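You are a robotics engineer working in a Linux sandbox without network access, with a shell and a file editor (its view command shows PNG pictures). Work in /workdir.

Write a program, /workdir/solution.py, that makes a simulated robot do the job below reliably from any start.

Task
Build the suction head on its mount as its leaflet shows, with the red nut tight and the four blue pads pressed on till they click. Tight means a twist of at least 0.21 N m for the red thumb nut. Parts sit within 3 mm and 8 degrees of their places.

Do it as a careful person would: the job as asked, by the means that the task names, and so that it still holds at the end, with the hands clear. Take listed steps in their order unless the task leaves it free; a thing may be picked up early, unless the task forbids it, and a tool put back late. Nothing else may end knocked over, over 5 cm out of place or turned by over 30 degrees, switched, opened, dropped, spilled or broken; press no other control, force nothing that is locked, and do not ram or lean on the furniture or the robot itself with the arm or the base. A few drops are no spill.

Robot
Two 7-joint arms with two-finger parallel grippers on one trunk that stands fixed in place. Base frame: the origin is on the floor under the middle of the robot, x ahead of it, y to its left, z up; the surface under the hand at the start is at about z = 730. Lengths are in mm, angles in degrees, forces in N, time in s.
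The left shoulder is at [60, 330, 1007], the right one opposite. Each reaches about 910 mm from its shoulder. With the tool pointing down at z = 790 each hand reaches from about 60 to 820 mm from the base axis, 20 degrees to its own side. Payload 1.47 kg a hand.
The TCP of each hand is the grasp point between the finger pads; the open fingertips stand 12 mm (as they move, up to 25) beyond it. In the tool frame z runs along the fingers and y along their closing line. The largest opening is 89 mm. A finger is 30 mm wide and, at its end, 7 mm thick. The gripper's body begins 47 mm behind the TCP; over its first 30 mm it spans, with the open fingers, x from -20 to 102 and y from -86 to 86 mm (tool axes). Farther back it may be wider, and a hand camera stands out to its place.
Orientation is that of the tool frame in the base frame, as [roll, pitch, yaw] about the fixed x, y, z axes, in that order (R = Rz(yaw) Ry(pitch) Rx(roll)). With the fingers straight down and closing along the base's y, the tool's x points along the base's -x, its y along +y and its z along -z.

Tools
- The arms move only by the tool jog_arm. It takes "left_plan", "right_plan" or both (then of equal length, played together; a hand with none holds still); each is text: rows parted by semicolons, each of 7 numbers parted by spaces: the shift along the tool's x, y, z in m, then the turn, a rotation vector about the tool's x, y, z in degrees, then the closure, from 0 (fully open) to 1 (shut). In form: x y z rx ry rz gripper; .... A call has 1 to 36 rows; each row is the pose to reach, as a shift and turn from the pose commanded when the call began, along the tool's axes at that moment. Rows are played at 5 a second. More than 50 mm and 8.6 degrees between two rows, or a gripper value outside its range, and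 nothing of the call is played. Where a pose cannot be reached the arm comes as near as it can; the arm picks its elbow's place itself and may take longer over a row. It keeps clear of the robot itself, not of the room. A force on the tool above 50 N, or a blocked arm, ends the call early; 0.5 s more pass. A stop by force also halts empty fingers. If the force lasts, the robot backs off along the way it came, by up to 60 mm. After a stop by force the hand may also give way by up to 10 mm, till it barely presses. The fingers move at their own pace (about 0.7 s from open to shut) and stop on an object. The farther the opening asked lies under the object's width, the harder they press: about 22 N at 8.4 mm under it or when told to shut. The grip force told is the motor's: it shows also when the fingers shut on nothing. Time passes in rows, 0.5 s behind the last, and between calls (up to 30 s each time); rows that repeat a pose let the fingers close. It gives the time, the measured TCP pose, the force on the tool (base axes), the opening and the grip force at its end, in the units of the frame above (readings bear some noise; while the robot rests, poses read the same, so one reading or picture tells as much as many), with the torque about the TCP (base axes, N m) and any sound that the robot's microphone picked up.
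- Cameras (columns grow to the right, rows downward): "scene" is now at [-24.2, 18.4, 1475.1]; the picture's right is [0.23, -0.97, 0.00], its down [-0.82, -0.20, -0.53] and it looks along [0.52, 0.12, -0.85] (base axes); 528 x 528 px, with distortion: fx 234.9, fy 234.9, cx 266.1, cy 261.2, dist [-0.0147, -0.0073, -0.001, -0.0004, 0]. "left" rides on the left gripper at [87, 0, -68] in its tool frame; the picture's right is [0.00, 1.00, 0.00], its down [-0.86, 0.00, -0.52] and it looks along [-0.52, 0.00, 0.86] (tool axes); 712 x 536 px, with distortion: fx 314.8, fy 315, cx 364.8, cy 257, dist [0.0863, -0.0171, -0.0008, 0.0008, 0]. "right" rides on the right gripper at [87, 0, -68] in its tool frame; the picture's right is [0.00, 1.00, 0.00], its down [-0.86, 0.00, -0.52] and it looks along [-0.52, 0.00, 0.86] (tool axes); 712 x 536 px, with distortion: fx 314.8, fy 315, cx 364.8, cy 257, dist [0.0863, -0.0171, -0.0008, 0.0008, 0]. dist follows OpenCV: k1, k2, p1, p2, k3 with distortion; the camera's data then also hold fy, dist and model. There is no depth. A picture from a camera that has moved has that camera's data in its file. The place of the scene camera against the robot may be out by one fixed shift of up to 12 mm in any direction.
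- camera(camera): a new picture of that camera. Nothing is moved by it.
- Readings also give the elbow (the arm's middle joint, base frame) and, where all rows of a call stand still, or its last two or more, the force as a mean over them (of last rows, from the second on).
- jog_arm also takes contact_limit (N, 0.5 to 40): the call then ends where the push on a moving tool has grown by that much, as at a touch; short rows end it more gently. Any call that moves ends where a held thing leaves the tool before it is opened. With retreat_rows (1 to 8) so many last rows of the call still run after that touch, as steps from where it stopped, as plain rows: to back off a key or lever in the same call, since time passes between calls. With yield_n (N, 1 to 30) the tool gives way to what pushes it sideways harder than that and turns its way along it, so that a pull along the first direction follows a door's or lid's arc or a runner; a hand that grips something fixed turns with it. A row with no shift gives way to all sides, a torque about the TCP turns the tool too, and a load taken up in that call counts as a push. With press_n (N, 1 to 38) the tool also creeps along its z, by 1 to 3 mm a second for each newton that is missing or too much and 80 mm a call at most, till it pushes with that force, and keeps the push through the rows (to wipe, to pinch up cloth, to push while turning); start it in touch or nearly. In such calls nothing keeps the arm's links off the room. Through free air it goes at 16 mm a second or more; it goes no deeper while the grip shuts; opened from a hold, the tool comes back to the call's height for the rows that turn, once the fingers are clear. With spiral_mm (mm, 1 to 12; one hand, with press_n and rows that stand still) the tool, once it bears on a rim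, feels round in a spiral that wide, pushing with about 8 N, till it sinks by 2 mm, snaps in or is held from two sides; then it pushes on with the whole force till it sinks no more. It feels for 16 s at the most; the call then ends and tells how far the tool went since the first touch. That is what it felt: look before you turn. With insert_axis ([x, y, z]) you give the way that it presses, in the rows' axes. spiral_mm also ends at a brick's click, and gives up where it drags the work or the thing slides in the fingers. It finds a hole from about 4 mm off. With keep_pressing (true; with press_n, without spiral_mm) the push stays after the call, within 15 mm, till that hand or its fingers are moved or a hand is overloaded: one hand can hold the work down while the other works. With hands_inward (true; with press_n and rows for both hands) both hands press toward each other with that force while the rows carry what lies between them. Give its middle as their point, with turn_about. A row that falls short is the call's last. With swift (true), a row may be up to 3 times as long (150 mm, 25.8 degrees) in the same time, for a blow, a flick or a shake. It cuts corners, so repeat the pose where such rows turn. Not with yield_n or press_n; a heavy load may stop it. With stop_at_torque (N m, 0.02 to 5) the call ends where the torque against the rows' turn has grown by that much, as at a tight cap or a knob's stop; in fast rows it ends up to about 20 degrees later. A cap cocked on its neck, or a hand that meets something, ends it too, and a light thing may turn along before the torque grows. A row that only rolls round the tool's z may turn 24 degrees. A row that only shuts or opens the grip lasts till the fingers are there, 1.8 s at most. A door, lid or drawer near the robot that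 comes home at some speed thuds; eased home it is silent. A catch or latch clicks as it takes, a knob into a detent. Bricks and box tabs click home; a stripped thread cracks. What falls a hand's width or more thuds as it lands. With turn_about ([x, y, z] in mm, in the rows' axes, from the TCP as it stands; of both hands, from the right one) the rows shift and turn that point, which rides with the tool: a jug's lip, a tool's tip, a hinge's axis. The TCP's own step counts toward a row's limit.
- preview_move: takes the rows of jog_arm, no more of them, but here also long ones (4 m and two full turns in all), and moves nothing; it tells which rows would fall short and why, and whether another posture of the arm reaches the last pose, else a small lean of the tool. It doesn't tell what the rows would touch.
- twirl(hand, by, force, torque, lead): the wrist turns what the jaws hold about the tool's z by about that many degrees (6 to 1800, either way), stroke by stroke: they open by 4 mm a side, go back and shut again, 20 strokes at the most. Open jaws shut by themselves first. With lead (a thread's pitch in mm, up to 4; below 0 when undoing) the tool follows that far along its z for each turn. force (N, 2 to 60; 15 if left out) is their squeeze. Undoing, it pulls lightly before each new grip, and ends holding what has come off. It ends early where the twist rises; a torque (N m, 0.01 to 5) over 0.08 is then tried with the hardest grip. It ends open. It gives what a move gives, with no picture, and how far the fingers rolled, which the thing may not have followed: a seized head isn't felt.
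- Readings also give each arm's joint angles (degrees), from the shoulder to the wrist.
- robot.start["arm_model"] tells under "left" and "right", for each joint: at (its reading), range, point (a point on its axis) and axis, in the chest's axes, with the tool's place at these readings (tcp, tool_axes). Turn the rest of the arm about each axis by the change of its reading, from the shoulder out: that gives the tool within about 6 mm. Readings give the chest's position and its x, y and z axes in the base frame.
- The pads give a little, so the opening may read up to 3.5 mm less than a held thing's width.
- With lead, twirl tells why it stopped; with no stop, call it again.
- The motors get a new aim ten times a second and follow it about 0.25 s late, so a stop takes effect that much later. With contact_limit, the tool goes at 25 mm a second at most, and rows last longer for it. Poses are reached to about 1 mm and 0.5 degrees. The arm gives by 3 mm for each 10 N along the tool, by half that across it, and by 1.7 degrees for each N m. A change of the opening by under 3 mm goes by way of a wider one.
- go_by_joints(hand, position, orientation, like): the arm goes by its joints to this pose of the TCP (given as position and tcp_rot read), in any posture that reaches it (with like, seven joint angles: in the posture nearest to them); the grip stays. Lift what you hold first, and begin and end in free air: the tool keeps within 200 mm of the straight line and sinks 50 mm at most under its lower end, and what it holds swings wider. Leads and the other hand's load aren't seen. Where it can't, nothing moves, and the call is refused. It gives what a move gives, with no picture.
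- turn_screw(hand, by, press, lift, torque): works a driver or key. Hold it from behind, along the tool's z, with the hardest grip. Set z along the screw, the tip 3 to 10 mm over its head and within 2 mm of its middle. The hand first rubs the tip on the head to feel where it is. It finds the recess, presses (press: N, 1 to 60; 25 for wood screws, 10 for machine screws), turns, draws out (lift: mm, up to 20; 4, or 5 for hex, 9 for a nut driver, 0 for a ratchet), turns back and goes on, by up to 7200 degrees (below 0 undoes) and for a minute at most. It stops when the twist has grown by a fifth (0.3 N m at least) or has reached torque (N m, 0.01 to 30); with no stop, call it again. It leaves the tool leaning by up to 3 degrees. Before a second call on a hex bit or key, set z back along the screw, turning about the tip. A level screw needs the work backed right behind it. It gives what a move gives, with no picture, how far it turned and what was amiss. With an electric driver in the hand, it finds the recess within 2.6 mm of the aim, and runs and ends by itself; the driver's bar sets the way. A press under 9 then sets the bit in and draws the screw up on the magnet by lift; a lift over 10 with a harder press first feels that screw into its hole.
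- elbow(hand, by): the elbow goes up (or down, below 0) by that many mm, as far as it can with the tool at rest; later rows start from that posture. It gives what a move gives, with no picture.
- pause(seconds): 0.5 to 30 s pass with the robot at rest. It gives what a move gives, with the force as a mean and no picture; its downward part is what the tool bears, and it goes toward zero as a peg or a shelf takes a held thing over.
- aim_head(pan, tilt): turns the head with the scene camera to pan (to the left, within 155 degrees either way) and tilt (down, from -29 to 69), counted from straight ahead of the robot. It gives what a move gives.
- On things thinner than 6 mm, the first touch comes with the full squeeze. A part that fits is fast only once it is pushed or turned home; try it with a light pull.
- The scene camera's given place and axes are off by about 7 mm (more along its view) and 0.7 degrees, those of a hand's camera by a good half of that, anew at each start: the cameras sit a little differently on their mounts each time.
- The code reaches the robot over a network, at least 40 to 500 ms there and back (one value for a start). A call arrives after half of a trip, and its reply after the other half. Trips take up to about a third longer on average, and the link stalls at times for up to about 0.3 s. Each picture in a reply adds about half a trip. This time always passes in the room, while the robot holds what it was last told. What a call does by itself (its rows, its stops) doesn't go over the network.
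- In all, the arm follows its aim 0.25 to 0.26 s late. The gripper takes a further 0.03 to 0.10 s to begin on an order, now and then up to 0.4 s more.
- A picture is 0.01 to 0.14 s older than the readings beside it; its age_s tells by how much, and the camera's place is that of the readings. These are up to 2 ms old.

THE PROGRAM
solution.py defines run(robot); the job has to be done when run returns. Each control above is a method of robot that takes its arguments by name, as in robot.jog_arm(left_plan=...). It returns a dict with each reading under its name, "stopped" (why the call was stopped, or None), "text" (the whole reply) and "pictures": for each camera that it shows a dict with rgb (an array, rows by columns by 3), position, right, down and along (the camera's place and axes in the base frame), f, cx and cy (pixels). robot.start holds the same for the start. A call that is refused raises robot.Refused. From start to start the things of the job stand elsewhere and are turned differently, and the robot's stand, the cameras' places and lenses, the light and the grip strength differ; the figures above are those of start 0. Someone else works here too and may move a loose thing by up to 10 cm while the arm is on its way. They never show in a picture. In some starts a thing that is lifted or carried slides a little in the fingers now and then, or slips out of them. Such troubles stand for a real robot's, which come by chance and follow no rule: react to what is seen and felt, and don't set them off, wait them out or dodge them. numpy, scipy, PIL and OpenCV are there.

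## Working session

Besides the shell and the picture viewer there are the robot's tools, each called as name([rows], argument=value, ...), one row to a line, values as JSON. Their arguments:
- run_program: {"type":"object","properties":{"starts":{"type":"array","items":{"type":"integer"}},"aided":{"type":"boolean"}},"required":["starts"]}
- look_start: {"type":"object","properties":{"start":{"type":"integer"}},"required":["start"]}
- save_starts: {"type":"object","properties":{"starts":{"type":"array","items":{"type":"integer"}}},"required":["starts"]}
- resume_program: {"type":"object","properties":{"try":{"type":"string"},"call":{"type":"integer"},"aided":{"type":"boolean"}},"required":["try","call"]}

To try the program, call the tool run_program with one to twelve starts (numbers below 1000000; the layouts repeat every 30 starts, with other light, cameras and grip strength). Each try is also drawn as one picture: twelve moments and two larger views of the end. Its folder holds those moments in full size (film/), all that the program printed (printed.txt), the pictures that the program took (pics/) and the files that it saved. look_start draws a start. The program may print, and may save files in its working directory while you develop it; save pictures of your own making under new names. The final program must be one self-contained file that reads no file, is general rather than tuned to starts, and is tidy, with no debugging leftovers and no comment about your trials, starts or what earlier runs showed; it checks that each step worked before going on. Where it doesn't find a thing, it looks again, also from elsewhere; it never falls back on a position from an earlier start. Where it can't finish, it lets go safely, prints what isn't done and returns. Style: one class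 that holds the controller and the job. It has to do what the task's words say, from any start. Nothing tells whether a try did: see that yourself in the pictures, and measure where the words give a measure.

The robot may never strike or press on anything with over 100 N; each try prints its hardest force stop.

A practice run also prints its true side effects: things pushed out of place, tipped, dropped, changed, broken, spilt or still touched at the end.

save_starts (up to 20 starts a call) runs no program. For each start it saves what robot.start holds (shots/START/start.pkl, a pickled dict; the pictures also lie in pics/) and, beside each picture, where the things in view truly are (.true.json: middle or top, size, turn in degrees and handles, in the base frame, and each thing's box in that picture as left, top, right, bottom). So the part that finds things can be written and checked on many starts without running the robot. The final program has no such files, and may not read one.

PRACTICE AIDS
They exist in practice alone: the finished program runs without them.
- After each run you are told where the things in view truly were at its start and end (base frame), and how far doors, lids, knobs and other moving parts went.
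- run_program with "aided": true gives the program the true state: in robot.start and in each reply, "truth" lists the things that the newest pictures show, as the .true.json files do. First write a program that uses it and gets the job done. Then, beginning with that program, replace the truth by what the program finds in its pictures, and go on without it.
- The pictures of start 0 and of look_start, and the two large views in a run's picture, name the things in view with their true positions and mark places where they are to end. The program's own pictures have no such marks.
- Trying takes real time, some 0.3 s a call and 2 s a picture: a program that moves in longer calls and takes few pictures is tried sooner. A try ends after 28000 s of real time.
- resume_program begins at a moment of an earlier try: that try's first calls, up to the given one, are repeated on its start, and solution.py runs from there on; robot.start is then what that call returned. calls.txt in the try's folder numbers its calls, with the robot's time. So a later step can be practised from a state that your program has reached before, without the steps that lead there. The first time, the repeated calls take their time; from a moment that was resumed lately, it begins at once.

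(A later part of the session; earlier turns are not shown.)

run_program(starts=[44,42,49,65], aided=true)

```text
start 44: the program ran to its end; ended at 613 s after 299 calls; force stops 0; side effects: none; picture: runs/017_start44/film.png
truly, at the start (base frame, mm): black coupling middle [674.0, 224.0, 773.0], turned -73.0 degrees; orange seal middle [471.0, 370.0, 748.0], turned -91.0 degrees; orange seal middle [470.0, 280.0, 748.0], turned -91.0 degrees; white filter middle [709.0, 340.0, 745.0], turned -91.0 degrees; green filter sleeve middle [429.0, 162.0, 745.0], turned 173.0 degrees; silver cross middle [596.0, -48.0, 741.0], turned 147.0 degrees; red thumb nut middle [373.0, 75.0, 737.0], turned 116.0 degrees; blue suction pad middle [380.0, 277.0, 743.0], turned 167.0 degrees; blue suction pad middle [575.0, 257.0, 743.0], turned 26.0 degrees; blue suction pad middle [410.0, -75.0, 743.0], turned -139.0 degrees; blue suction pad middle [378.0, -4.0, 743.0], turned 88.0 degrees; pad board middle [460.0, -7.0, 737.0], turned -90.0 degrees; black thumb nut middle [510.0, 502.0, 737.0], turned 90.0 degrees; black holder ring middle [588.0, 497.0, 740.0], turned 90.0 degrees; dock sign middle [435.0, 540.0, 757.0], turned -90.0 degrees; seal board middle [470.0, 325.0, 741.0], turned -91.0 degrees
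truly, at the end (base frame, mm): black coupling middle [595.0, 128.0, 785.0], turned -90.0 degrees; orange seal middle [595.0, 128.0, 764.0], turned 165.0 degrees; green filter sleeve middle [594.0, 129.0, 782.0], turned 172.0 degrees; silver cross middle [595.0, 128.0, 813.0], turned 179.0 degrees; red thumb nut middle [595.0, 128.0, 821.0], turned 79.0 degrees; blue suction pad middle [541.0, 129.0, 827.0], turned 150.0 degrees; blue suction pad middle [596.0, 182.0, 827.0], turned -95.0 degrees; blue suction pad middle [594.0, 74.0, 827.0], turned 161.0 degrees; blue suction pad middle [649.0, 128.0, 827.0], turned 116.0 degrees; dock sign middle [435.0, 540.0, 757.0], turned -90.0 degrees; sign foot middle [435.0, 540.0, 739.0], turned -90.0 degrees; slide rail middle [417.0, -564.0, 737.0], turned -91.0 degrees; black grip middle [445.0, -397.0, 743.0], turned 90.0 degrees; black thumb nut middle [510.0, 502.0, 737.0], turned 90.0 degrees; slide rail middle [473.0, -576.0, 737.0], turned -89.0 degrees; black thumb nut middle [510.0, 577.0, 737.0], turned 90.0 degrees
## t469 step8 Setback: the fingers did not close on the pad
## t612 step11 The suction head is built.

start 42: the program ran to its end; ended at 4734 s after 3133 calls; force stops 0; side effects: none; picture: runs/017_start42/film.png
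truly, at the start (base frame, mm): black coupling middle [554.0, 140.0, 773.0], turned 92.0 degrees; orange seal middle [383.0, 204.0, 748.0], turned -87.0 degrees; orange seal middle [387.0, 114.0, 748.0], turned -87.0 degrees; white filter middle [468.0, 168.0, 745.0], turned 58.0 degrees; green filter sleeve middle [364.0, 25.0, 745.0], turned -80.0 degrees; silver cross middle [574.0, -297.0, 741.0], turned 83.0 degrees; red thumb nut middle [543.0, 9.0, 737.0], turned 44.0 degrees; blue suction pad middle [302.0, -281.0, 743.0], turned 93.0 degrees; blue suction pad middle [510.0, -158.0, 743.0], turned -111.0 degrees; blue suction pad middle [587.0, -139.0, 743.0], turned -25.0 degrees; blue suction pad middle [441.0, -175.0, 743.0], turned -94.0 degrees; pad board middle [360.0, -157.0, 737.0], turned -90.0 degrees; seal board middle [385.0, 159.0, 741.0], turned -87.0 degrees; yellow limit sensor middle [350.0, -400.0, 743.0], turned -84.0 degrees; black holder ring middle [488.0, 347.0, 740.0], turned 90.0 degrees; black thumb nut middle [410.0, 352.0, 737.0], turned 90.0 degrees
truly, at the end (base frame, mm): black coupling middle [495.0, -22.0, 785.0], turned 91.0 degrees; orange seal middle [495.0, -22.0, 799.0], turned -42.0 degrees; orange seal middle [495.0, -23.0, 764.0], turned -101.0 degrees; green filter sleeve middle [495.0, -23.0, 782.0], turned -49.0 degrees; silver cross middle [496.0, -22.0, 813.0], turned 1.0 degrees; red thumb nut middle [495.0, -22.0, 821.0], turned -12.0 degrees; blue suction pad middle [549.0, -21.0, 827.0], turned 140.0 degrees; blue suction pad middle [495.0, 32.0, 827.0], turned -18.0 degrees; blue suction pad middle [442.0, -22.0, 827.0], turned -8.0 degrees; blue suction pad middle [496.0, -76.0, 827.0], turned -49.0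 degrees; blue limit sensor middle [350.0, -474.0, 743.0], turned -96.0 degrees; black grip middle [345.0, -547.0, 743.0], turned 90.0 degrees; white scale bar middle [430.0, -442.0, 737.0], turned -88.0 degrees; black thumb nut middle [410.0, 427.0, 737.0], turned 90.0 degrees; dock sign middle [335.0, 390.0, 757.0], turned -90.0 degrees; yellow limit sensor middle [350.0, -400.0, 743.0], turned -84.0 degrees
## t1174 step9 Setback: the pad could not be picked up
## t1610 step9 Setback: the pad could not be picked up
## t1969 step9 Setback: the pad could not be picked up
## t2294 step9 Setback: the pad could not be picked up
## t2717 step9 Setback: the pad could not be picked up
## t3117 step9 Setback: the pad could not be picked up
## t3551 step9 Setback: the pad could not be picked up
## t3925 step9 Setback: the pad could not be picked up
## t4182 step9 Setback: the pad could not be picked up
## t4482 step9 Setback: the pad could not be picked up
## t4734 step11 The suction head is built.

start 49: the program ran to its end; ended at 986 s after 421 calls; force stops 0; side effects: none; picture: runs/017_start49/film.png
truly, at the start (base frame, mm): black coupling middle [533.0, 35.0, 773.0], turned -66.0 degrees; orange seal middle [386.0, 148.0, 748.0], turned -82.0 degrees; orange seal middle [399.0, 59.0, 748.0], turned -82.0 degrees; white filter middle [656.0, 114.0, 745.0], turned -70.0 degrees; green filter sleeve middle [511.0, 142.0, 745.0], turned 175.0 degrees; silver cross middle [561.0, -257.0, 741.0], turned 51.0 degrees; red thumb nut middle [292.0, 122.0, 737.0], turned -55.0 degrees; blue suction pad middle [630.0, -61.0, 743.0], turned 28.0 degrees; blue suction pad middle [363.0, -89.0, 743.0], turned -97.0 degrees; blue suction pad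 middle [485.0, -69.0, 743.0], turned -107.0 degrees; blue suction pad middle [346.0, -196.0, 743.0], turned 45.0 degrees; pad board middle [418.0, -266.0, 737.0], turned -90.0 degrees; seal board middle [393.0, 104.0, 741.0], turned -82.0 degrees; black thumb nut middle [460.0, 302.0, 737.0], turned 90.0 degrees; dock sign middle [385.0, 340.0, 757.0], turned -90.0 degrees; black holder ring middle [538.0, 297.0, 740.0], turned 90.0 degrees
truly, at the end (base frame, mm): black coupling middle [545.0, -72.0, 785.0], turned -90.0 degrees; orange seal middle [545.0, -72.0, 799.0], turned -37.0 degrees; orange seal middle [546.0, -72.0, 764.0], turned -157.0 degrees; green filter sleeve middle [545.0, -72.0, 782.0], turned 148.0 degrees; silver cross middle [545.0, -72.0, 813.0], turned 90.0 degrees; red thumb nut middle [545.0, -72.0, 821.0], turned -142.0 degrees; blue suction pad middle [545.0, -18.0, 827.0], turned 58.0 degrees; blue suction pad middle [491.0, -72.0, 827.0], turned -112.0 degrees; blue suction pad middle [545.0, -126.0, 827.0], turned -47.0 degrees; blue suction pad middle [599.0, -71.0, 827.0], turned 130.0 degrees; blue limit sensor middle [400.0, -524.0, 743.0], turned -96.0 degrees; yellow limit sensor middle [400.0, -450.0, 743.0], turned -84.0 degrees; dock beam middle [410.0, 602.0, 747.0], turned -90.0 degrees; white scale bar middle [480.0, -492.0, 737.0], turned -88.0 degrees; black grip middle [395.0, -597.0, 743.0], turned 90.0 degrees; beam rest middle [410.0, 602.0, 736.0], turned -90.0 degrees
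## t171 step0 Setback: the fingers did not close on the coupling
## t425 step3 Setback: the sleeve slipped out of the fingers
## t985 step11 The suction head is built.

start 65: the program ran to its end; ended at 3038 s after 1932 calls; force stops 0; side effects: none; picture: runs/017_start65/film.png
truly, at the start (base frame, mm): black coupling middle [719.0, 39.0, 773.0], turned 91.0 degrees; orange seal middle [450.0, 302.0, 748.0], turned -76.0 degrees; orange seal middle [472.0, 215.0, 748.0], turned -76.0 degrees; white filter middle [609.0, 297.0, 745.0], turned -15.0 degrees; green filter sleeve middle [760.0, 155.0, 745.0], turned -92.0 degrees; silver cross middle [694.0, -90.0, 741.0], turned -1.0 degrees; red thumb nut middle [567.0, -89.0, 737.0], turned -80.0 degrees; blue suction pad middle [667.0, 226.0, 743.0], turned 96.0 degrees; blue suction pad middle [659.0, -194.0, 743.0], turned 47.0 degrees; blue suction pad middle [610.0, 188.0, 743.0], turned -28.0 degrees; blue suction pad middle [443.0, -123.0, 743.0], turned -79.0 degrees; seal board middle [461.0, 259.0, 741.0], turned -76.0 degrees; pad board middle [510.0, -57.0, 737.0], turned -90.0 degrees; yellow limit sensor middle [500.0, -300.0, 743.0], turned -84.0 degrees; black holder ring middle [638.0, 447.0, 740.0], turned 90.0 degrees; black thumb nut middle [560.0, 452.0, 737.0], turned 90.0 degrees
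truly, at the end (base frame, mm): black coupling middle [645.0, 78.0, 785.0], turned 92.0 degrees; orange seal middle [646.0, 78.0, 799.0], turned -35.0 degrees; orange seal middle [645.0, 78.0, 764.0], turned -13.0 degrees; green filter sleeve middle [646.0, 78.0, 782.0], turned -119.0 degrees; silver cross middle [645.0, 78.0, 813.0], turned 2.0 degrees; red thumb nut middle [645.0, 78.0, 821.0], turned -164.0 degrees; blue suction pad middle [667.0, 226.0, 743.0], turned 96.0 degrees; blue suction pad middle [659.0, -194.0, 743.0], turned 47.0 degrees; blue suction pad middle [633.0, 218.0, 743.0], turned 169.0 degrees; blue suction pad middle [443.0, -123.0, 743.0], turned -79.0 degrees; dock sign middle [485.0, 490.0, 757.0], turned -90.0 degrees; black grip middle [495.0, -447.0, 743.0], turned 90.0 degrees; sign foot middle [485.0, 490.0, 739.0], turned -90.0 degrees; slide rail middle [467.0, -614.0, 737.0], turned -91.0 degrees; blue limit sensor middle [500.0, -374.0, 743.0], turned -96.0 degrees; black thumb nut middle [560.0, 527.0, 737.0], turned 90.0 degrees
## t264 step5 Setback: the pad slipped out of the fingers
## t761 step7 Setback: the pad could not be picked up
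## t987 step7 Setback: the pad could not be picked up
## t1215 step7 Setback: the pad could not be picked up
## t1443 step7 Setback: the pad could not be picked up
## t1668 step7 Setback: the pad could not be picked up
## t1895 step7 Setback: the pad could not be picked up
## t2122 step7 Setback: the pad could not be picked up
## t2352 step7 Setback: the pad could not be picked up
## t2579 step7 Setback: the pad could not be picked up
## t2804 step7 Setback: the pad could not be picked up
## t3033 step7 Setback: the pad could not be picked up
## t3038 step7 Not done: pad, pad, pad, pad
```

```bash
cd /workdir; grep -v '^[0-9]' runs/017_start44/log.txt | grep -v '^   seen' | cut -c1-250
```

```text
SURVEY mount [592.98 127.19 730.01] yaw 90.6 lean 0.0 s0.93 (array([789.  , 127.61, 730.01]), np.float64(-6.000000000000001), (np.int64(-225), np.int64(450))) 314
    coupling [678.04 227.03 730.  ] yaw -0.4 lean 0.0 s0.71 [([674.0, 224.0, 773.0], -73.0, 0)]
    cross [596.23 -44.73 729.99] yaw 56.5 lean 0.0 s1.00 [([596.0, -48.0, 741.0], 147.0, 0)]
    filter [711.68 338.04 729.99] yaw 2.4 lean 0.0 s0.97 [([709.0, 340.0, 745.0], -91.0, 0)]
    nut [372.24  74.8  730.  ] yaw 0.0 lean 0.0 s0.98 [([373.0, 75.0, 737.0], 116.0, 0)]
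    pad [388.73 277.52 730.  ] yaw 0.0 lean 0.0 s0.99 [([380.0, 277.0, 743.0], 167.0, 0)]
    pad [410.75 -76.36 730.  ] yaw -0.0 lean 0.0 s0.98 [([410.0, -75.0, 743.0], -139.0, 0)]
    pad [379.5   -0.83 730.  ] yaw 0.0 lean 0.0 s0.92 [([378.0, -4.0, 743.0], 88.0, 0)]
    pad [577.65 256.44 730.  ] yaw -0.0 lean 0.0 s0.87 [([575.0, 257.0, 743.0], 26.0, 0)]
    seal [472.41 282.87 738.  ] yaw -0.0 lean 0.0 s0.78 [([470.0, 280.0, 748.0], -91.0, 0)]
    seal [474.09 372.85 738.  ] yaw -0.0 lean 0.0 s0.64 [([471.0, 370.0, 748.0], -91.0, 0)]
    sleeve [426.8  162.   730.01] yaw 0.0 lean 0.0 s0.97 [([429.0, 162.0, 745.0], 173.0, 0)]
STEP 0 coupling t 12.4
CALIB left [ 1.86  2.3  -4.51] [-0.25 -0.13 -0.31] [0.05] mount [594.96 128.38 729.98] yaw 90.0 lean 0.0 s0.98
CONFIRM True coupling [674.35 224.53 729.97] yaw -1.0 lean 0.0 s0.76 -> coupling [674.71 224.82 730.  ] yaw -1.0 lean 0.0 s0.76 [([674.0, 224.0, 773.0], -73.0, 0)] 11
HOLD coupling [-0.21  0.02 87.25] -> [-1.52 -0.47 88.24] tilt 0.3 score 0.88 mid [593.66 127.94 810.82] [([594.0, 127.0, 845.0], -90.0, 1)]
INSERT coupling True calls 6 rel [ 0.31 -0.1  -1.29] clicked False
CALIB left [ 1.86  2.3  -4.51] [-0.25 -0.13 -0.31] [0.05] mount [594.96 128.38 729.98] yaw 90.0 lean 0.0 s0.98
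INSPECT -0.6 coupling [596.17 127.86 746.61] yaw 90.0 lean 0.0 s0.62 want [594.96 128.38 742.  ] [([595.0, 128.0, 785.0], -90.0, 0)]
STEP 1 seal t 81.1
CONFIRM True seal [469.87 280.82 746.1 ] yaw -0.0 lean 0.0 s0.66 -> seal [469.88 280.45 745.8 ] yaw -0.0 lean 0.0 s0.66 [([470.0, 280.0, 748.0], -91.0, 0)] 10
HOLD seal [ 0.31 -0.   20.85] -> [-1.18  0.1  20.61] tilt -0.1 score 0.85 mid [592.49 128.81 871.34] [([593.0, 129.0, 872.0], 165.0, 2)]
INSERT seal True calls 4 rel [-0.47  0.03  1.94] clicked False
CALIB left [ 1.86  2.3  -4.51] [-0.25 -0.13 -0.31] [0.05] mount [594.96 128.38 729.98] yaw 90.0 lean 0.0 s0.98
INSPECT -0.2 seal [595.17 128.31 762.06] yaw 90.0 lean 0.0 s0.78 want [594.96 128.38 761.8 ] [([595.0, 128.0, 764.0], 165.0, 0)]
STEP 2 filter t 115.4
CONFIRM True filter [709.06 340.09 730.06] yaw 2.7 lean 0.0 s0.99 -> filter [708.38 339.51 730.  ] yaw -0.3 lean 0.0 s0.99 [([709.0, 340.0, 745.0], -91.0, 0)] 9
HOLD filter [ 0.26  0.   36.05] -> [-0.13 -0.09 35.83] tilt -0.4 score 0.22 mid [595.77 127.68 868.02] [([596.0, 128.0, 868.0], -103.0, 0)]
INSERT filter True calls 6 rel [0.55 0.05 0.42] clicked False
CALIB left [ 1.86  2.3  -4.51] [-0.25 -0.13 -0.31] [0.05] mount [594.96 128.38 729.98] yaw 90.0 lean 0.0 s0.98
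INSPECT 0.2 filter [595.8  128.5  767.19] yaw 90.0 lean 0.0 s0.88 want [594.96 128.38 766.7 ] [([596.0, 128.0, 782.0], -103.0, 0)]
STEP 3 sleeve t 147.8
CONFIRM True sleeve [429.18 162.5  729.97] yaw -0.0 lean 0.0 s0.78 -> sleeve [429.06 162.05 730.  ] yaw 0.0 lean 0.0 s0.78 [([429.0, 162.0, 745.0], 173.0, 0)] 8
HOLD sleeve [-0.29 -0.   34.95] -> [-0.51 -0.04 34.58] tilt 0.2 score 0.62 mid [594.73 128.81 869.92] [([595.0, 129.0, 870.0], 173.0, 0)]
INSERT sleeve True calls 6 rel [-0.43  0.43  0.67] clicked False
CALIB left [ 1.86  2.3  -4.51] [-0.25 -0.13 -0.31] [0.05] mount [594.96 128.38 729.98] yaw 90.0 lean 0.0 s0.98
INSPECT 1.3 sleeve [595.25 128.33 768.4 ] yaw 90.0 lean 0.0 s0.61 want [594.96 128.38 766.7 ] [([595.0, 128.0, 782.0], 172.0, 0)]
STEP 4 seal t 178.7
CONFIRM True seal [470.85 370.33 746.6 ] yaw -0.0 lean 0.0 s0.59 -> seal [470.65 370.56 745.8 ] yaw -0.0 lean 0.0 s0.59 [([471.0, 370.0, 748.0], -90.0, 0)] 7
HOLD seal [ 0.3   0.01 20.25] -> [-0.4  -0.05 20.02] tilt -0.2 score 0.94 mid [595.13 129.5  872.33] [([595.0, 129.0, 873.0], 165.0, 1)]
INSERT seal True calls 3 rel [-0.54  0.38  1.13] clicked False
CALIB left [ 1.86  2.3  -4.51] [-0.25 -0.13 -0.31] [0.05] mount [594.96 128.38 729.98] yaw 90.0 lean 0.0 s0.98
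INSPECT 0.4 seal [595.18 128.21 797.28] yaw 90.0 lean 0.0 s0.96 want [594.96 128.38 796.7 ] [([595.0, 128.0, 799.0], 164.0, 0)]
STEP 5 cross t 210.4
CONFIRM True cross [595.43 -47.41 729.98] yaw 56.8 lean 0.0 s0.98 -> cross [595.84 -47.48 730.  ] yaw 56.8 lean 0.0 s0.98 [([596.0, -48.0, 741.0], 147.0, 0)] 6
HOLD cross [-1.12  0.   23.05] -> [ 0.1  -0.13 22.97] tilt 0.3 score 0.87 mid [595.59 128.   873.93] [([595.0, 128.0, 879.0], 180.0, 0)]
INSERT cross True calls 4 rel [ 0.1  -0.25  0.48] clicked False
CALIB left [ 1.86  2.3  -4.51] [-0.25 -0.13 -0.31] [0.05] mount [594.96 128.38 729.98] yaw 90.0 lean 0.0 s0.98
INSPECT 0.1 cross [595.18 128.06 801.84] yaw 89.7 lean 0.0 s0.99 want [594.96 128.38 801.7 ] [([595.0, 128.0, 813.0], 180.0, 0)]
STEP 6 nut t 240.9
CONFIRM True nut [372.81  75.01 730.02] yaw -0.0 lean 0.0 s0.89 -> nut [373.1   75.17 730.  ] yaw 0.0 lean 0.0 s0.89 [([373.0, 75.0, 737.0], 116.0, 0)] 5
HOLD nut [-0.04  0.01 28.75] -> [-1.02 -0.15 28.66] tilt -0.8 score 0.72 mid [592.54 127.44 869.94] [([593.0, 127.0, 870.0], 130.0, 1)]
INSERT nut True calls 3 rel [ 0.28  0.3  -0.31] clicked False
CALIB left [ 1.86  2.3  -4.51] [-0.25 -0.13 -0.31] [0.05] mount [594.96 128.38 729.98] yaw 90.0 lean 0.0 s0.98
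CALIB left [ 1.86  2.3  -4.51] [-0.25 -0.13 -0.31] [0.05] mount [594.96 128.38 729.98] yaw 90.0 lean 0.0 s0.98
INSPECT -0.1 nut [594.85 128.33 813.87] yaw 90.0 lean 0.0 s0.93 want [594.96 128.38 813.6 ] [([595.0, 128.0, 821.0], 79.0, 0)]
STEP 7 pad t 423.9
CONFIRM True pad [575.29 256.92 730.11] yaw 0.0 lean 0.0 s0.87 -> pad [574.97 256.58 730.  ] yaw -0.0 lean 0.0 s0.87 [([575.0, 257.0, 743.0], 26.0, 0)] 4
HOLD pad [-1.13  0.   35.96] -> [-1.13 -0.05 36.21] tilt -0.8 score 0.75 mid [593.38 130.22 897.83] [([594.0, 130.0, 898.0], -94.0, 1)]
INSERT pad True calls 6 rel [-0.08  0.3  -0.16] clicked True
CALIB left [ 1.86  2.3  -4.51] [-0.25 -0.13 -0.31] [0.05] mount [594.96 128.38 729.98] yaw 90.0 lean 0.0 s0.98
INSPECT -0.0 pad [596.17 182.49 813.98] yaw 88.6 lean 0.0 s0.89 want [595.98 182.62 813.6 ] [([596.0, 183.0, 827.0], -95.0, 0)]
STEP 8 pad t 459.1
CONFIRM True pad [377.6   -3.62 729.84] yaw 0.0 lean 0.0 s0.97 -> pad [377.65  -3.68 730.  ] yaw -0.0 lean 0.0 s0.97 [([378.0, -4.0, 743.0], 88.0, 0)] 3
## t469 step8 Setback: the fingers did not close on the pad
SURVEY mount [594.96 128.38 729.98] yaw 90.0 lean 0.0 s0.98 (array([789.  , 127.61, 730.01]), np.float64(-6.000000000000001), (np.int64(-225), np.int64(450))) 380
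    pad [380.65 277.12 730.  ] yaw 0.0 lean 0.0 s1.00 [([380.0, 277.0, 743.0], 167.0, 0)]
    pad [409.56 -75.14 730.  ] yaw -0.0 lean 0.0 s0.97 [([410.0, -75.0, 743.0], -139.0, 0)]
    pad [378.84  75.02 741.46] yaw -80.5 lean 77.0 s0.91 [([382.0, 64.0, 743.0], 47.0, 71)]
STEP 8 pad t 482.8
CONFIRM True pad [380.65 277.12 730.  ] yaw 0.0 lean 0.0 s1.00 -> pad [380.47 276.93 730.  ] yaw -0.0 lean 0.0 s1.00 [([380.0, 277.0, 743.0], 167.0, 0)] 3
HOLD pad [-0.02 -0.05 35.95] -> [-0.29 -0.23 35.68] tilt 0.4 score 0.78 mid [595.56 127.36 896.57] [([596.0, 127.0, 897.0], 150.0, 1)]
INSERT pad True calls 6 rel [-0.39 -0.04 -0.23] clicked True
CALIB left [ 1.86  2.3  -4.51] [-0.25 -0.13 -0.31] [0.05] mount [594.96 128.38 729.98] yaw 90.0 lean 0.0 s0.98
INSPECT -0.3 pad [540.66 129.93 813.7 ] yaw 88.7 lean 0.0 s0.94 want [540.63 129.88 813.6 ] [([541.0, 130.0, 827.0], 150.0, 0)]
STEP 9 pad t 518.5
CONFIRM True pad [409.56 -75.14 730.  ] yaw -0.0 lean 0.0 s0.97 -> pad [409.8 -75.4 730. ] yaw 0.0 lean 0.0 s0.97 [([410.0, -75.0, 743.0], -139.0, 0)] 2
HOLD pad [ 0.5  -0.   37.05] -> [ 0.19  0.05 36.91] tilt -0.7 score 0.71 mid [593.93 126.58 896.54] [([594.0, 126.0, 897.0], 160.0, 1)]
INSERT pad True calls 6 rel [-0.13 -0.17 -0.26] clicked True
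CALIB left [ 1.86  2.3  -4.51] [-0.25 -0.13 -0.31] [0.05] mount [594.96 128.38 729.98] yaw 90.0 lean 0.0 s0.98
INSPECT 0.7 pad [593.57  74.23 814.52] yaw 89.0 lean 0.1 s1.00 want [593.58  74.69 813.6 ] [([594.0, 74.0, 827.0], 161.0, 0)]
STEP 10 pad t 550.9
CONFIRM True pad [378.84  75.02 741.46] yaw -80.5 lean 77.0 s0.91 -> pad [380.17  75.77 741.16] yaw -82.5 lean 77.5 s0.91 [([382.0, 64.0, 743.0], 47.0, 71)] 1
HOLD pad [-14.93   0.05  28.57] -> [-15.83  -0.    28.7 ] tilt 51.1 score 0.77 mid [381.94  65.1  873.59] [([382.0, 65.0, 872.0], 55.0, 71)]
SETDOWN pad [374.45  14.19 730.  ] yaw -74.7 lean 0.0 s-1.00
CONFIRM True pad [374.45  14.19 730.  ] yaw -74.7 lean 0.0 s-1.00 -> pad [374.47  11.61 730.  ] yaw -0.0 lean 0.0 s-1.00 [([375.0, 11.0, 743.0], 88.0, 0)] 1
HOLD pad [ 0.04  0.07 35.35] -> [-0.43 -0.07 35.41] tilt 0.5 score 0.63 mid [594.14 131.21 897.94] [([594.0, 131.0, 898.0], 117.0, 0)]
INSERT pad True calls 3 rel [-0.1   0.17 -0.16] clicked True
CALIB left [ 1.86  2.3  -4.51] [-0.25 -0.13 -0.31] [0.05] mount [594.96 128.38 729.98] yaw 90.0 lean 0.0 s0.98
INSPECT 0.2 pad [649.08 127.57 814.1 ] yaw 89.0 lean 0.1 s0.93 want [648.61 127.61 813.6 ] [([649.0, 128.0, 827.0], 116.0, 0)]
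## t612 step11 The suction head is built.
```

View /workdir/runs/017_start44/film.png

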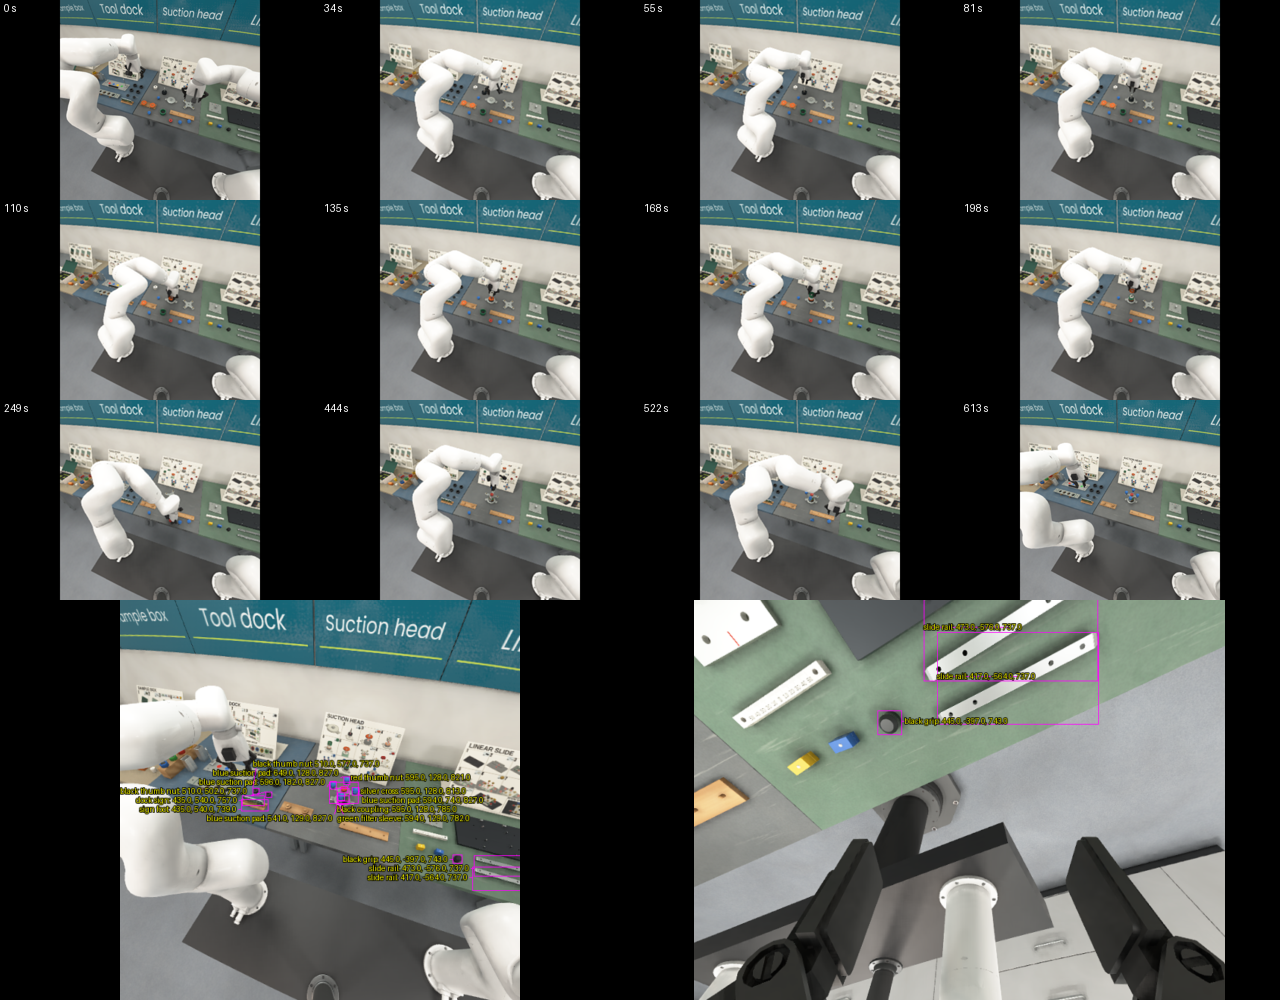

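```bash
cd /workdir && grep -n -B9 -A1 "did not close" runs/017_start44/log.txt | cut -c1-200; echo; grep -n -A22 "STEP 0" runs/017_start44/log.txt | cut -c1-170 | tail -12;  sed -n '/STEP 0/,/HOLD/p' runs/017_start44/log.txt | tail -12 | cut -c1-170; echo ---- 42; grep -v '^[0-9]' runs/017_start42/log.txt | grep -v '^CALIB\|^   seen' | sed -n '/STEP 9/,$p' | head -24 | cut -c1-230
```

```text
269-195 jog l t462.0 at [378.0, -5.0, 889.1] err [ 0.4 -1.4 -0.8] y-50 t0 j7 -1.9 F [0.2, 0.8, 0.0] w 47.0
270-196 camera left
271-   seen ['pad 410,-75,730 0.95', 'pad 378,-4,730 0.94']
272-CONFIRM True pad [377.6   -3.62 729.84] yaw 0.0 lean 0.0 s0.97 -> pad [377.65  -3.68 730.  ] yaw -0.0 lean 0.0 s0.97 [([378.0, -4.0, 743.0], 88.0, 0)] 3
273-197 jog l t463.5 at [378.4, -2.3, 800.5] err [ 0.7  1.4 -0.2] y-50 t0 j7 2.5 F [0.5, -1.0, 1.1] w 47.0
274-198 jog l t465.7 at [376.1, -3.1, 769.0] err [-1.6  0.6  0.3] y-50 t0 j7 4.9 F [0.6, 0.1, -0.1] w 47.0 lim6
275-199 jog l t466.7 at [377.8, -3.2, 767.6] err [0.1 0.5 0.4] y-50 t0 j7 4.9 F [-0.5, 0.1, 0.6] w 47.0 lim6
276-200 jog l t467.7 at [378.0, -4.4, 765.6] err [ 0.3 -0.7 -0.1] y-50 t0 j7 5.1 F [-0.1, 0.6, 0.0] w 47.0 lim6
277-201 jog l t469.2 at [378.1, -4.5, 765.7] err [ 0.1 -0.1  0.1] y-50 t0 j7 5.4 F [0.6, 0.1, 0.1] w 0.2
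278:## t469 step8 Setback: the fingers did not close on the pad
279-202 jog l t470.6 at [378.0, -4.4, 765.7] err [-0.1  0.1  0. ] y-50 t0 j7 5.1 F [0.5, 0.8, 0.0] w 8.1

36-20 camera left
37-CALIB left [ 1.86  2.3  -4.51] [-0.25 -0.13 -0.31] [0.05] mount [594.96 128.38 729.98] yaw 90.0 lean 0.0 s0.98
38-21 jog l t50.6 at [592.0, 140.1, 890.4] err [-1.2  0.3  0.5] y94 t0 j7 105.7 F [-0.2, 0.1, -0.1] w 88.8
39-22 jog l t55.4 at [676.4, 224.9, 889.9] err [ 2.1  0.4 -0. ] y-11 t0 j7 -4.2 F [-0.7, -0.3, -0.3] w 27.5
40-23 camera left
41-   seen ['pad 575,257,730 1.00', 'filter 709,340,730 0.96', 'pad 380,277,730 0.95', 'pad 377,-4,730 0.95', 'coupling 675,225,730 0.91']
42-CONFIRM True coupling [674.35 224.53 729.97] yaw -1.0 lean 0.0 s0.76 -> coupling [674.71 224.82 730.  ] yaw -1.0 lean 0.0 s0.76 [([674.0, 224.0, 773.0], -73.0, 0)] 11
43-24 jog l t57.0 at [673.8, 224.0, 849.9] err [-0.9 -0.8 -1.4] y-11 t0 j7 -4.2 F [-0.1, 0.6, 0.2] w 27.5
44-25 jog l t59.2 at [674.9, 225.5, 820.1] err [0.2 0.7 0.8] y-11 t0 j7 -4.4 F [-0.9, -0.4, -0.3] w 27.5 lim6
45-26 jog l t60.3 at [675.0, 225.4, 817.3] err [0.3 0.6 1. ] y-11 t0 j7 -4.8 F [-0.2, -1.0, -0.8] w 27.5 lim6
46-27 jog l t61.7 at [675.0, 225.2, 817.2] err [ 0.  -0.2 -0.1] y-11 t0 j7 -4.5 F [-0.7, -0.1, 0.2] w 9.3
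47-28 jog l t62.9 at [674.0, 224.3, 836.8] err [-1.  -0.9 -0.4] y-11 t0 j7 -4.2 F [-0.5, -0.9, -2.1] w 9.3
23 camera left
   seen ['pad 575,257,730 1.00', 'filter 709,340,730 0.96', 'pad 380,277,730 0.95', 'pad 377,-4,730 0.95', 'coupling 675,225,730 0.91']
CONFIRM True coupling [674.35 224.53 729.97] yaw -1.0 lean 0.0 s0.76 -> coupling [674.71 224.82 730.  ] yaw -1.0 lean 0.0 s0.76 [([674.0, 224.0, 773.0], -73.0, 0)] 11
24 jog l t57.0 at [673.8, 224.0, 849.9] err [-0.9 -0.8 -1.4] y-11 t0 j7 -4.2 F [-0.1, 0.6, 0.2] w 27.5
25 jog l t59.2 at [674.9, 225.5, 820.1] err [0.2 0.7 0.8] y-11 t0 j7 -4.4 F [-0.9, -0.4, -0.3] w 27.5 lim6
26 jog l t60.3 at [675.0, 225.4, 817.3] err [0.3 0.6 1. ] y-11 t0 j7 -4.8 F [-0.2, -1.0, -0.8] w 27.5 lim6
27 jog l t61.7 at [675.0, 225.2, 817.2] err [ 0.  -0.2 -0.1] y-11 t0 j7 -4.5 F [-0.7, -0.1, 0.2] w 9.3
28 jog l t62.9 at [674.0, 224.3, 836.8] err [-1.  -0.9 -0.4] y-11 t0 j7 -4.2 F [-0.5, -0.9, -2.1] w 9.3
29 jog l t64.1 at [675.6, 225.2, 890.6] err [1.6 0.9 0.7] y-11 t0 j7 -4.2 F [-0.1, 0.3, -2.0] w 9.3
30 jog l t66.3 at [595.4, 127.6, 889.2] err [ 0.4 -0.8 -0.7] y-0 t0 j7 17.8 F [0.5, 0.2, -1.9] w 9.3
31 camera left
HOLD coupling [-0.21  0.02 87.25] -> [-1.52 -0.47 88.24] tilt 0.3 score 0.88 mid [593.66 127.94 810.82] [([594.0, 127.0, 845.0], -90.0, 1)]
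---- 42
STEP 9 pad t 889.3
CONFIRM False pad [ 441.12 -175.74  730.  ] yaw -0.0 lean 0.0 s0.98 -> pad [ 441.12 -175.74  730.  ] yaw -0.0 lean 0.0 s0.98 [([441.0, -175.0, 743.0], -94.0, 0)] 1
SURVEY mount [494.82 -21.95 730.  ] yaw 90.0 lean 0.0 s0.95 (array([643.83, -19.78, 729.98]), np.float64(0.0), (np.int64(-195), np.int64(275))) 336
    pad [ 441.64 -175.49  730.  ] yaw 0.0 lean 0.0 s0.99 [([441.0, -175.0, 743.0], -94.0, 0)]
    pad [ 302.75 -280.76  730.  ] yaw 0.0 lean 0.0 s0.97 [([302.0, -281.0, 743.0], 93.0, 0)]
CONFIRM False pad [ 441.64 -175.49  730.  ] yaw 0.0 lean 0.0 s0.99 -> pad [ 441.64 -175.49  730.  ] yaw 0.0 lean 0.0 s0.99 [([441.0, -175.0, 743.0], -94.0, 0)] 1
SURVEY mount [494.82 -21.95 730.  ] yaw 90.0 lean 0.0 s0.95 (array([643.83, -19.78, 729.98]), np.float64(0.0), (np.int64(-195), np.int64(275))) 332
    pad [ 441.37 -175.66  730.  ] yaw -0.0 lean 0.0 s0.96 [([441.0, -175.0, 743.0], -94.0, 0)]
    pad [ 302.43 -280.76  730.  ] yaw 0.0 lean 0.0 s0.96 [([302.0, -281.0, 743.0], 93.0, 0)]
CONFIRM False pad [ 441.37 -175.66  730.  ] yaw -0.0 lean 0.0 s0.96 -> pad [ 441.37 -175.66  730.  ] yaw -0.0 lean 0.0 s0.96 [([441.0, -175.0, 743.0], -94.0, 0)] 1
SURVEY mount [494.82 -21.95 730.  ] yaw 90.0 lean 0.0 s0.95 (array([643.83, -19.78, 729.98]), np.float64(0.0), (np.int64(-195), np.int64(275))) 335
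    pad [ 441.08 -175.93  730.  ] yaw -0.0 lean 0.0 s0.94 [([441.0, -175.0, 743.0], -94.0, 0)]
    pad [ 302.66 -280.97  730.  ] yaw 0.0 lean 0.0 s0.93 [([302.0, -281.0, 743.0], 93.0, 0)]
CONFIRM False pad [ 441.08 -175.93  730.  ] yaw -0.0 lean 0.0 s0.94 -> pad [ 441.08 -175.93  730.  ] yaw -0.0 lean 0.0 s0.94 [([441.0, -175.0, 743.0], -94.0, 0)] 1
SURVEY mount [494.82 -21.95 730.  ] yaw 90.0 lean 0.0 s0.95 (array([643.83, -19.78, 729.98]), np.float64(0.0), (np.int64(-195), np.int64(275))) 329
    pad [ 441.32 -175.81  730.  ] yaw -0.0 lean 0.0 s1.00 [([441.0, -175.0, 743.0], -94.0, 0)]
    pad [ 300.68 -281.6   730.  ] yaw 0.0 lean 0.0 s0.73 [([302.0, -281.0, 743.0], 93.0, 0)]
CONFIRM False pad [ 441.32 -175.81  730.  ] yaw -0.0 lean 0.0 s1.00 -> pad [ 441.32 -175.81  730.  ] yaw -0.0 lean 0.0 s1.00 [([441.0, -175.0, 743.0], -94.0, 0)] 1
SURVEY mount [494.82 -21.95 730.  ] yaw 90.0 lean 0.0 s0.95 (array([643.83, -19.78, 729.98]), np.float64(0.0), (np.int64(-195), np.int64(275))) 330
    pad [ 441.14 -175.62  730.  ] yaw 0.0 lean 0.0 s0.99 [([441.0, -175.0, 743.0], -94.0, 0)]
    pad [ 302.73 -280.91  730.  ] yaw 0.0 lean 0.0 s0.89 [([302.0, -281.0, 743.0], 93.0, 0)]
CONFIRM False pad [ 441.14 -175.62  730.  ] yaw 0.0 lean 0.0 s0.99 -> pad [ 441.14 -175.62  730.  ] yaw 0.0 lean 0.0 s0.99 [([441.0, -175.0, 743.0], -94.0, 0)] 1
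SURVEY mount [494.82 -21.95 730.  ] yaw 90.0 lean 0.0 s0.95 (array([643.83, -19.78, 729.98]), np.float64(0.0), (np.int64(-195), np.int64(275))) 330
    pad [ 441.   -175.58  730.  ] yaw -0.0 lean 0.0 s0.99 [([441.0, -175.0, 743.0], -94.0, 0)]
```

```bash
cd /workdir && grep -v '^[0-9]' runs/017_start65/log.txt | grep -v '^   seen' | uniq | awk '!/^CALIB/ || !s[$2]++' | head -82 | cut -c1-210
```

```text
SURVEY mount [647.93  75.25 730.02] yaw 90.1 lean 0.0 s0.95 (array([815.94,  74.14, 730.02]), np.float64(2.0), (np.int64(-450), np.int64(450))) 281
    coupling [713.74  38.29 729.99] yaw 2.8 lean 0.0 s0.93 [([719.0, 39.0, 773.0], 91.0, 0)]
    cross [689.69 -89.93 729.99] yaw -0.3 lean 0.0 s1.00 [([694.0, -90.0, 741.0], -1.0, 0)]
    filter [613.17 297.48 730.01] yaw -0.1 lean 0.0 s0.94 [([609.0, 297.0, 745.0], -15.0, 0)]
    nut [568.84 -96.3  730.  ] yaw -0.0 lean 0.0 s0.96 [([567.0, -89.0, 737.0], -80.0, 0)]
    pad [ 655.67 -193.53  730.  ] yaw 0.0 lean 0.0 s1.00 [([659.0, -194.0, 743.0], 47.0, 0)]
    pad [ 445.61 -131.14  730.  ] yaw -0.0 lean 0.0 s0.99 [([443.0, -123.0, 743.0], -79.0, 0)]
    pad [670.04 225.55 730.  ] yaw -0.0 lean 0.0 s0.99 [([667.0, 226.0, 743.0], 96.0, 0)]
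    pad [611.8  186.51 730.  ] yaw 0.0 lean 0.0 s0.97 [([610.0, 188.0, 743.0], -28.0, 0)]
    seal [476.28 214.91 745.8 ] yaw -0.0 lean 0.0 s0.88 [([472.0, 215.0, 748.0], -76.0, 0)]
    seal [450.76 303.15 745.8 ] yaw -0.0 lean 0.0 s0.82 [([450.0, 302.0, 748.0], -76.0, 0)]
    sleeve [764.83 153.59 730.  ] yaw 0.0 lean 0.0 s0.77 [([760.0, 155.0, 745.0], -92.0, 0)]
STEP 0 coupling t 13.3
CALIB left [1.28 0.38 5.6 ] [-0.14 -0.49  0.11] [-0.1] mount [645.14  78.36 729.92] yaw 90.0 lean 0.0 s0.98
CONFIRM True coupling [718.71  39.09 729.9 ] yaw 3.7 lean 0.0 s0.91 -> coupling [717.87  38.76 729.99] yaw 3.7 lean 0.0 s0.91 [([719.0, 39.0, 773.0], 91.0, 0)] 11
HOLD coupling [-19.98   0.05  87.48] -> [-19.21   0.71  86.49] tilt 19.8 score 0.75 mid [717.56  37.01 810.6 ] [([719.0, 37.0, 843.0], 64.0, 1)]
SETDOWN coupling [439.92 112.77 730.  ] yaw -29.6 lean 0.0 s-1.00
CONFIRM True coupling [439.92 112.77 730.  ] yaw -29.6 lean 0.0 s-1.00 -> coupling [440.93 113.69 730.  ] yaw -29.6 lean 0.0 s-1.00 [([440.0, 114.0, 773.0], 60.0, 0)] 11
HOLD coupling [ 0.19  0.03 86.4 ] -> [-0.29 -0.2  86.86] tilt 0.4 score 0.91 mid [645.37  76.82 812.64] [([645.0, 77.0, 846.0], 89.0, 0)]
INSERT coupling True calls 2 rel [-0.53  0.54 -0.36] clicked False
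INSPECT -0.4 coupling [645.86  78.76 744.8 ] yaw 90.0 lean 0.0 s0.67 want [645.14  78.36 742.  ] [([645.0, 79.0, 785.0], 90.0, 0)]
STEP 1 seal t 109.5
CONFIRM True seal [471.94 215.25 746.07] yaw -0.0 lean 0.0 s0.77 -> seal [471.79 214.99 745.8 ] yaw -0.0 lean 0.0 s0.77 [([472.0, 215.0, 748.0], -76.0, 0)] 10
HOLD seal [ 0.34  0.01 20.51] -> [ 0.31  0.03 20.54] tilt -0.5 score 0.92 mid [646.    76.   873.86] [([646.0, 76.0, 874.0], -16.0, 0)]
INSERT seal True calls 3 rel [-0.36  0.31  0.96] clicked False
INSPECT 1.1 seal [645.42  78.57 762.94] yaw 90.0 lean 0.0 s0.82 want [645.14  78.36 761.8 ] [([645.0, 78.0, 764.0], -15.0, 0)]
STEP 2 filter t 144.0
CONFIRM True filter [609.54 297.07 730.07] yaw -0.5 lean 0.0 s0.88 -> filter [609.15 296.88 730.  ] yaw 0.0 lean 0.0 s0.88 [([609.0, 297.0, 745.0], -15.0, 0)] 9
HOLD filter [ 0.26 -0.03 35.41] -> [ 0.41 -0.05 35.31] tilt -0.6 score 0.23 mid [646.58  76.3  868.39] [([647.0, 76.0, 868.0], -45.0, 0)]
INSERT filter True calls 6 rel [-0.56  0.28  0.19] clicked False
INSPECT 0.5 filter [644.99  78.37 767.44] yaw 90.0 lean 0.0 s0.85 want [645.14  78.36 766.7 ] [([645.0, 78.0, 782.0], -45.0, 0)]
STEP 3 sleeve t 178.9
CONFIRM True sleeve [759.96 154.89 730.09] yaw -0.0 lean 0.0 s0.86 -> sleeve [760.02 154.7  730.  ] yaw -0.0 lean 0.0 s0.86 [([760.0, 155.0, 745.0], -92.0, 0)] 8
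HOLD sleeve [-7.69 -0.05 33.36] -> [-8.38 -0.02 33.31] tilt 22.8 score 0.54 mid [649.89  76.14 870.93] [([650.0, 76.0, 872.0], -122.0, 0)]
INSERT sleeve True calls 4 rel [ 0.94 -0.61  0.04] clicked False
INSPECT 1.2 sleeve [646.83  77.5  768.17] yaw 90.0 lean 0.0 s0.63 want [645.14  78.36 766.7 ] [([646.0, 78.0, 782.0], -122.0, 0)]
STEP 4 seal t 214.5
CONFIRM True seal [449.88 302.74 746.2 ] yaw 0.0 lean 0.0 s0.70 -> seal [449.27 302.41 745.8 ] yaw -0.0 lean 0.0 s0.70 [([449.0, 302.0, 748.0], -76.0, 0)] 7
HOLD seal [ 0.5  -0.01 19.9 ] -> [-0.22  0.23 19.73] tilt 0.6 score 0.71 mid [645.47  79.02 872.48] [([646.0, 79.0, 873.0], -36.0, 2)]
INSERT seal True calls 3 rel [ 0.56 -0.47  2.08] clicked False
INSPECT -0.1 seal [646.07  78.69 796.73] yaw 90.0 lean 0.0 s0.94 want [645.14  78.36 796.7 ] [([646.0, 78.0, 799.0], -37.0, 0)]
STEP 5 cross t 246.9
CONFIRM True pad [609.92 187.87 730.23] yaw -0.0 lean 0.0 s0.94 -> pad [609.57 187.58 730.  ] yaw 0.0 lean 0.0 s0.94 [([610.0, 188.0, 743.0], -28.0, 0)] 6
HOLD pad [-0.16 -0.05 36.1 ] -> [ 0.22 -0.32 36.51] tilt -0.7 score 0.75 mid [608.77 186.5  867.99] [([609.0, 186.0, 868.0], -29.0, 1)]
## t264 step5 Setback: the pad slipped out of the fingers
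SURVEY mount [645.14  78.36 729.92] yaw 90.0 lean 0.0 s0.98 (array([815.94,  74.14, 730.02]), np.float64(2.0), (np.int64(-450), np.int64(450))) 402
    cross [693.82 -89.68 730.  ] yaw -0.5 lean 0.0 s1.00 [([694.0, -90.0, 741.0], -1.0, 0)]
    nut [567.37 -88.68 730.  ] yaw 0.0 lean 0.0 s0.96 [([567.0, -89.0, 737.0], -80.0, 0)]
    pad [ 438.85 -122.63  730.  ] yaw -0.0 lean 0.0 s1.00 [([443.0, -123.0, 743.0], -79.0, 0)]
    pad [667.4  226.31 730.  ] yaw 0.0 lean 0.0 s1.00 [([667.0, 226.0, 743.0], 96.0, 0)]
    pad [ 655.8  -193.62  730.  ] yaw 0.0 lean 0.0 s0.98 [([659.0, -194.0, 743.0], 47.0, 0)]
    pad [633.23 218.46 757.  ] yaw -0.0 lean 180.0 s0.89 [([633.0, 218.0, 743.0], 169.0, 180)]
STEP 5 cross t 278.8
CALIB right [-0.37 -2.75 -3.77] [0.07 0.06 0.23] [0.24] mount [645.26  78.36 729.9 ] yaw 90.1 lean 0.0 s0.77
CONFIRM True cross [694.32 -89.91 730.04] yaw -0.5 lean 0.0 s0.98 -> cross [693.85 -89.9  729.98] yaw -0.4 lean 0.0 s0.98 [([694.0, -90.0, 741.0], -1.0, 0)] 6
HOLD cross [-2.67  0.01 26.46] -> [-3.71 -0.   26.83] tilt 16.3 score 0.85 mid [649.04  82.47 869.4 ] [([649.0, 83.0, 875.0], 0.0, 0)]
INSERT cross True calls 6 rel [-0.47 -0.76 -0.36] clicked False
INSPECT -0.6 cross [644.78  77.56 801.14] yaw 89.7 lean 0.0 s0.97 want [645.26  78.36 801.7 ] [([645.0, 78.0, 813.0], 0.0, 0)]
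STEP 6 nut t 357.2
CONFIRM True nut [567.51 -89.24 729.98] yaw 0.0 lean 0.0 s0.86 -> nut [567.27 -88.72 730.  ] yaw 0.0 lean 0.0 s0.86 [([567.0, -89.0, 737.0], -80.0, 0)] 5
HOLD nut [ 0.23 -0.05 28.31] -> [-0.26 -0.19 28.25] tilt -0.8 score 0.79 mid [644.69  79.07 870.1 ] [([645.0, 79.0, 870.0], -109.0, 1)]
INSERT nut True calls 2 rel [ 0.03  0.33 -0.45] clicked False
INSPECT 0.4 nut [645.2   78.4  814.03] yaw 90.0 lean 0.0 s0.93 want [645.26  78.36 813.6 ] [([645.0, 78.0, 821.0], -164.0, 0)]
STEP 7 pad t 553.5
CONFIRM False pad [667.51 226.53 729.99] yaw 0.0 lean 0.0 s0.93 -> pad [667.51 226.53 729.99] yaw 0.0 lean 0.0 s0.93 [([667.0, 226.0, 743.0], 96.0, 0)] 3
SURVEY mount [645.26  78.36 729.9 ] yaw 90.1 lean 0.0 s0.77 (array([815.94,  74.14, 730.02]), np.float64(2.0), (np.int64(-450), np.int64(450))) 371
    pad [ 443.76 -122.53  730.  ] yaw -0.0 lean 0.0 s1.00 [([443.0, -123.0, 743.0], -79.0, 0)]
    pad [667.63 226.16 730.  ] yaw -0.0 lean 0.0 s1.00 [([667.0, 226.0, 743.0], 96.0, 0)]
    pad [ 659.63 -194.13  730.  ] yaw 0.0 lean 0.0 s0.97 [([659.0, -194.0, 743.0], 47.0, 0)]
    pad [633.37 218.3  757.  ] yaw 0.0 lean 180.0 s0.88 [([633.0, 218.0, 743.0], 169.0, 180)]
CONFIRM False pad [667.63 226.16 730.  ] yaw -0.0 lean 0.0 s1.00 -> pad [667.63 226.16 730.  ] yaw -0.0 lean 0.0 s1.00 [([667.0, 226.0, 743.0], 96.0, 0)] 3
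SURVEY mount [645.26  78.36 729.9 ] yaw 90.1 lean 0.0 s0.77 (array([815.94,  74.14, 730.02]), np.float64(2.0), (np.int64(-450), np.int64(450))) 370
    pad [ 443.54 -122.57  730.  ] yaw 0.0 lean 0.0 s1.00 [([443.0, -123.0, 743.0], -79.0, 0)]
    pad [ 659.6  -193.96  730.  ] yaw -0.0 lean 0.0 s0.99 [([659.0, -194.0, 743.0], 47.0, 0)]
    pad [667.67 226.25 730.  ] yaw -0.0 lean 0.0 s0.99 [([667.0, 226.0, 743.0], 96.0, 0)]
    pad [633.25 218.35 757.  ] yaw -0.0 lean 180.0 s0.89 [([633.0, 218.0, 743.0], 169.0, 180)]
CONFIRM False pad [667.67 226.25 730.  ] yaw -0.0 lean 0.0 s0.99 -> pad [667.67 226.25 730.  ] yaw -0.0 lean 0.0 s0.99 [([667.0, 226.0, 743.0], 96.0, 0)] 3
SURVEY mount [645.26  78.36 729.9 ] yaw 90.1 lean 0.0 s0.77 (array([815.94,  74.14, 730.02]), np.float64(2.0), (np.int64(-450), np.int64(450))) 370
    pad [ 659.66 -194.21  730.  ] yaw -0.0 lean 0.0 s0.99 [([659.0, -194.0, 743.0], 47.0, 0)]
    pad [667.57 226.09 730.  ] yaw -0.0 lean 0.0 s0.99 [([667.0, 226.0, 743.0], 96.0, 0)]
    pad [ 443.72 -122.54  730.  ] yaw 0.0 lean 0.0 s0.99 [([443.0, -123.0, 743.0], -79.0, 0)]
    pad [633.25 218.07 757.  ] yaw -0.0 lean 180.0 s0.91 [([633.0, 218.0, 743.0], 169.0, 180)]
```

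```bash
cd /workdir && for s in 42 65; do grep -n -B3 "CONFIRM False" runs/017_start$s/log.txt | head -4 | cut -c1-200; done; grep -c . runs/017_start42/log.txt; ls runs/017_start42/pics | head -20 | tr '\n' ' '; du -sh runs; df -h /workdir | tail -1; head -12 runs/017_start42/calls.txt
```

```text
75-53 jog l t119.0 at [554.7, 139.3, 890.3] err [ 0.5 -0.3  0.4] y-11 t0 j7 10.6 F [-0.5, 0.2, -0.1] w 27.5
76-54 camera left
77-   seen ['filter 467,168,730 0.82']
78:CONFIRM False coupling [554.24 139.57 729.79] yaw -1.1 lean 0.0 s0.85 -> coupling [554.24 139.57 729.79] yaw -1.1 lean 0.0 s0.85 [([554.0, 140.0, 773.0], 92.0, 0)] 10
313-226 jog l t557.2 at [667.9, 226.8, 889.4] err [ 0.4  0.3 -0.7] y20 t0 j7 -1.6 F [0.3, 0.3, 0.5] w 47.2
314-227 camera left
315-   seen []
316:CONFIRM False pad [667.51 226.53 729.99] yaw 0.0 lean 0.0 s0.93 -> pad [667.51 226.53 729.99] yaw 0.0 lean 0.0 s0.93 [([667.0, 226.0, 743.0], 96.0, 0)] 3
4932
000_left.json 000_left.png 000_right.json 000_right.png 000_scene.json 000_scene.png 003_left.json 003_left.png 004_right.json 004_right.png 006_left.json 006_left.png 007_right.json 007_right.png 010_left.json 010_left.png 011_right.json 011_right.png 015_right.json 015_right.png 1.7G	runs
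/dev/vda        252G  3.2G   79G   4% /
1 7.7 s jog_arm
2 7.9 s camera
3 8.3 s camera
4 10.6 s jog_arm
5 10.8 s camera
6 11.2 s camera
7 13.6 s jog_arm
8 13.8 s camera
9 14.2 s camera
10 27.4 s jog_arm
11 31.6 s jog_arm
12 31.8 s camera
```

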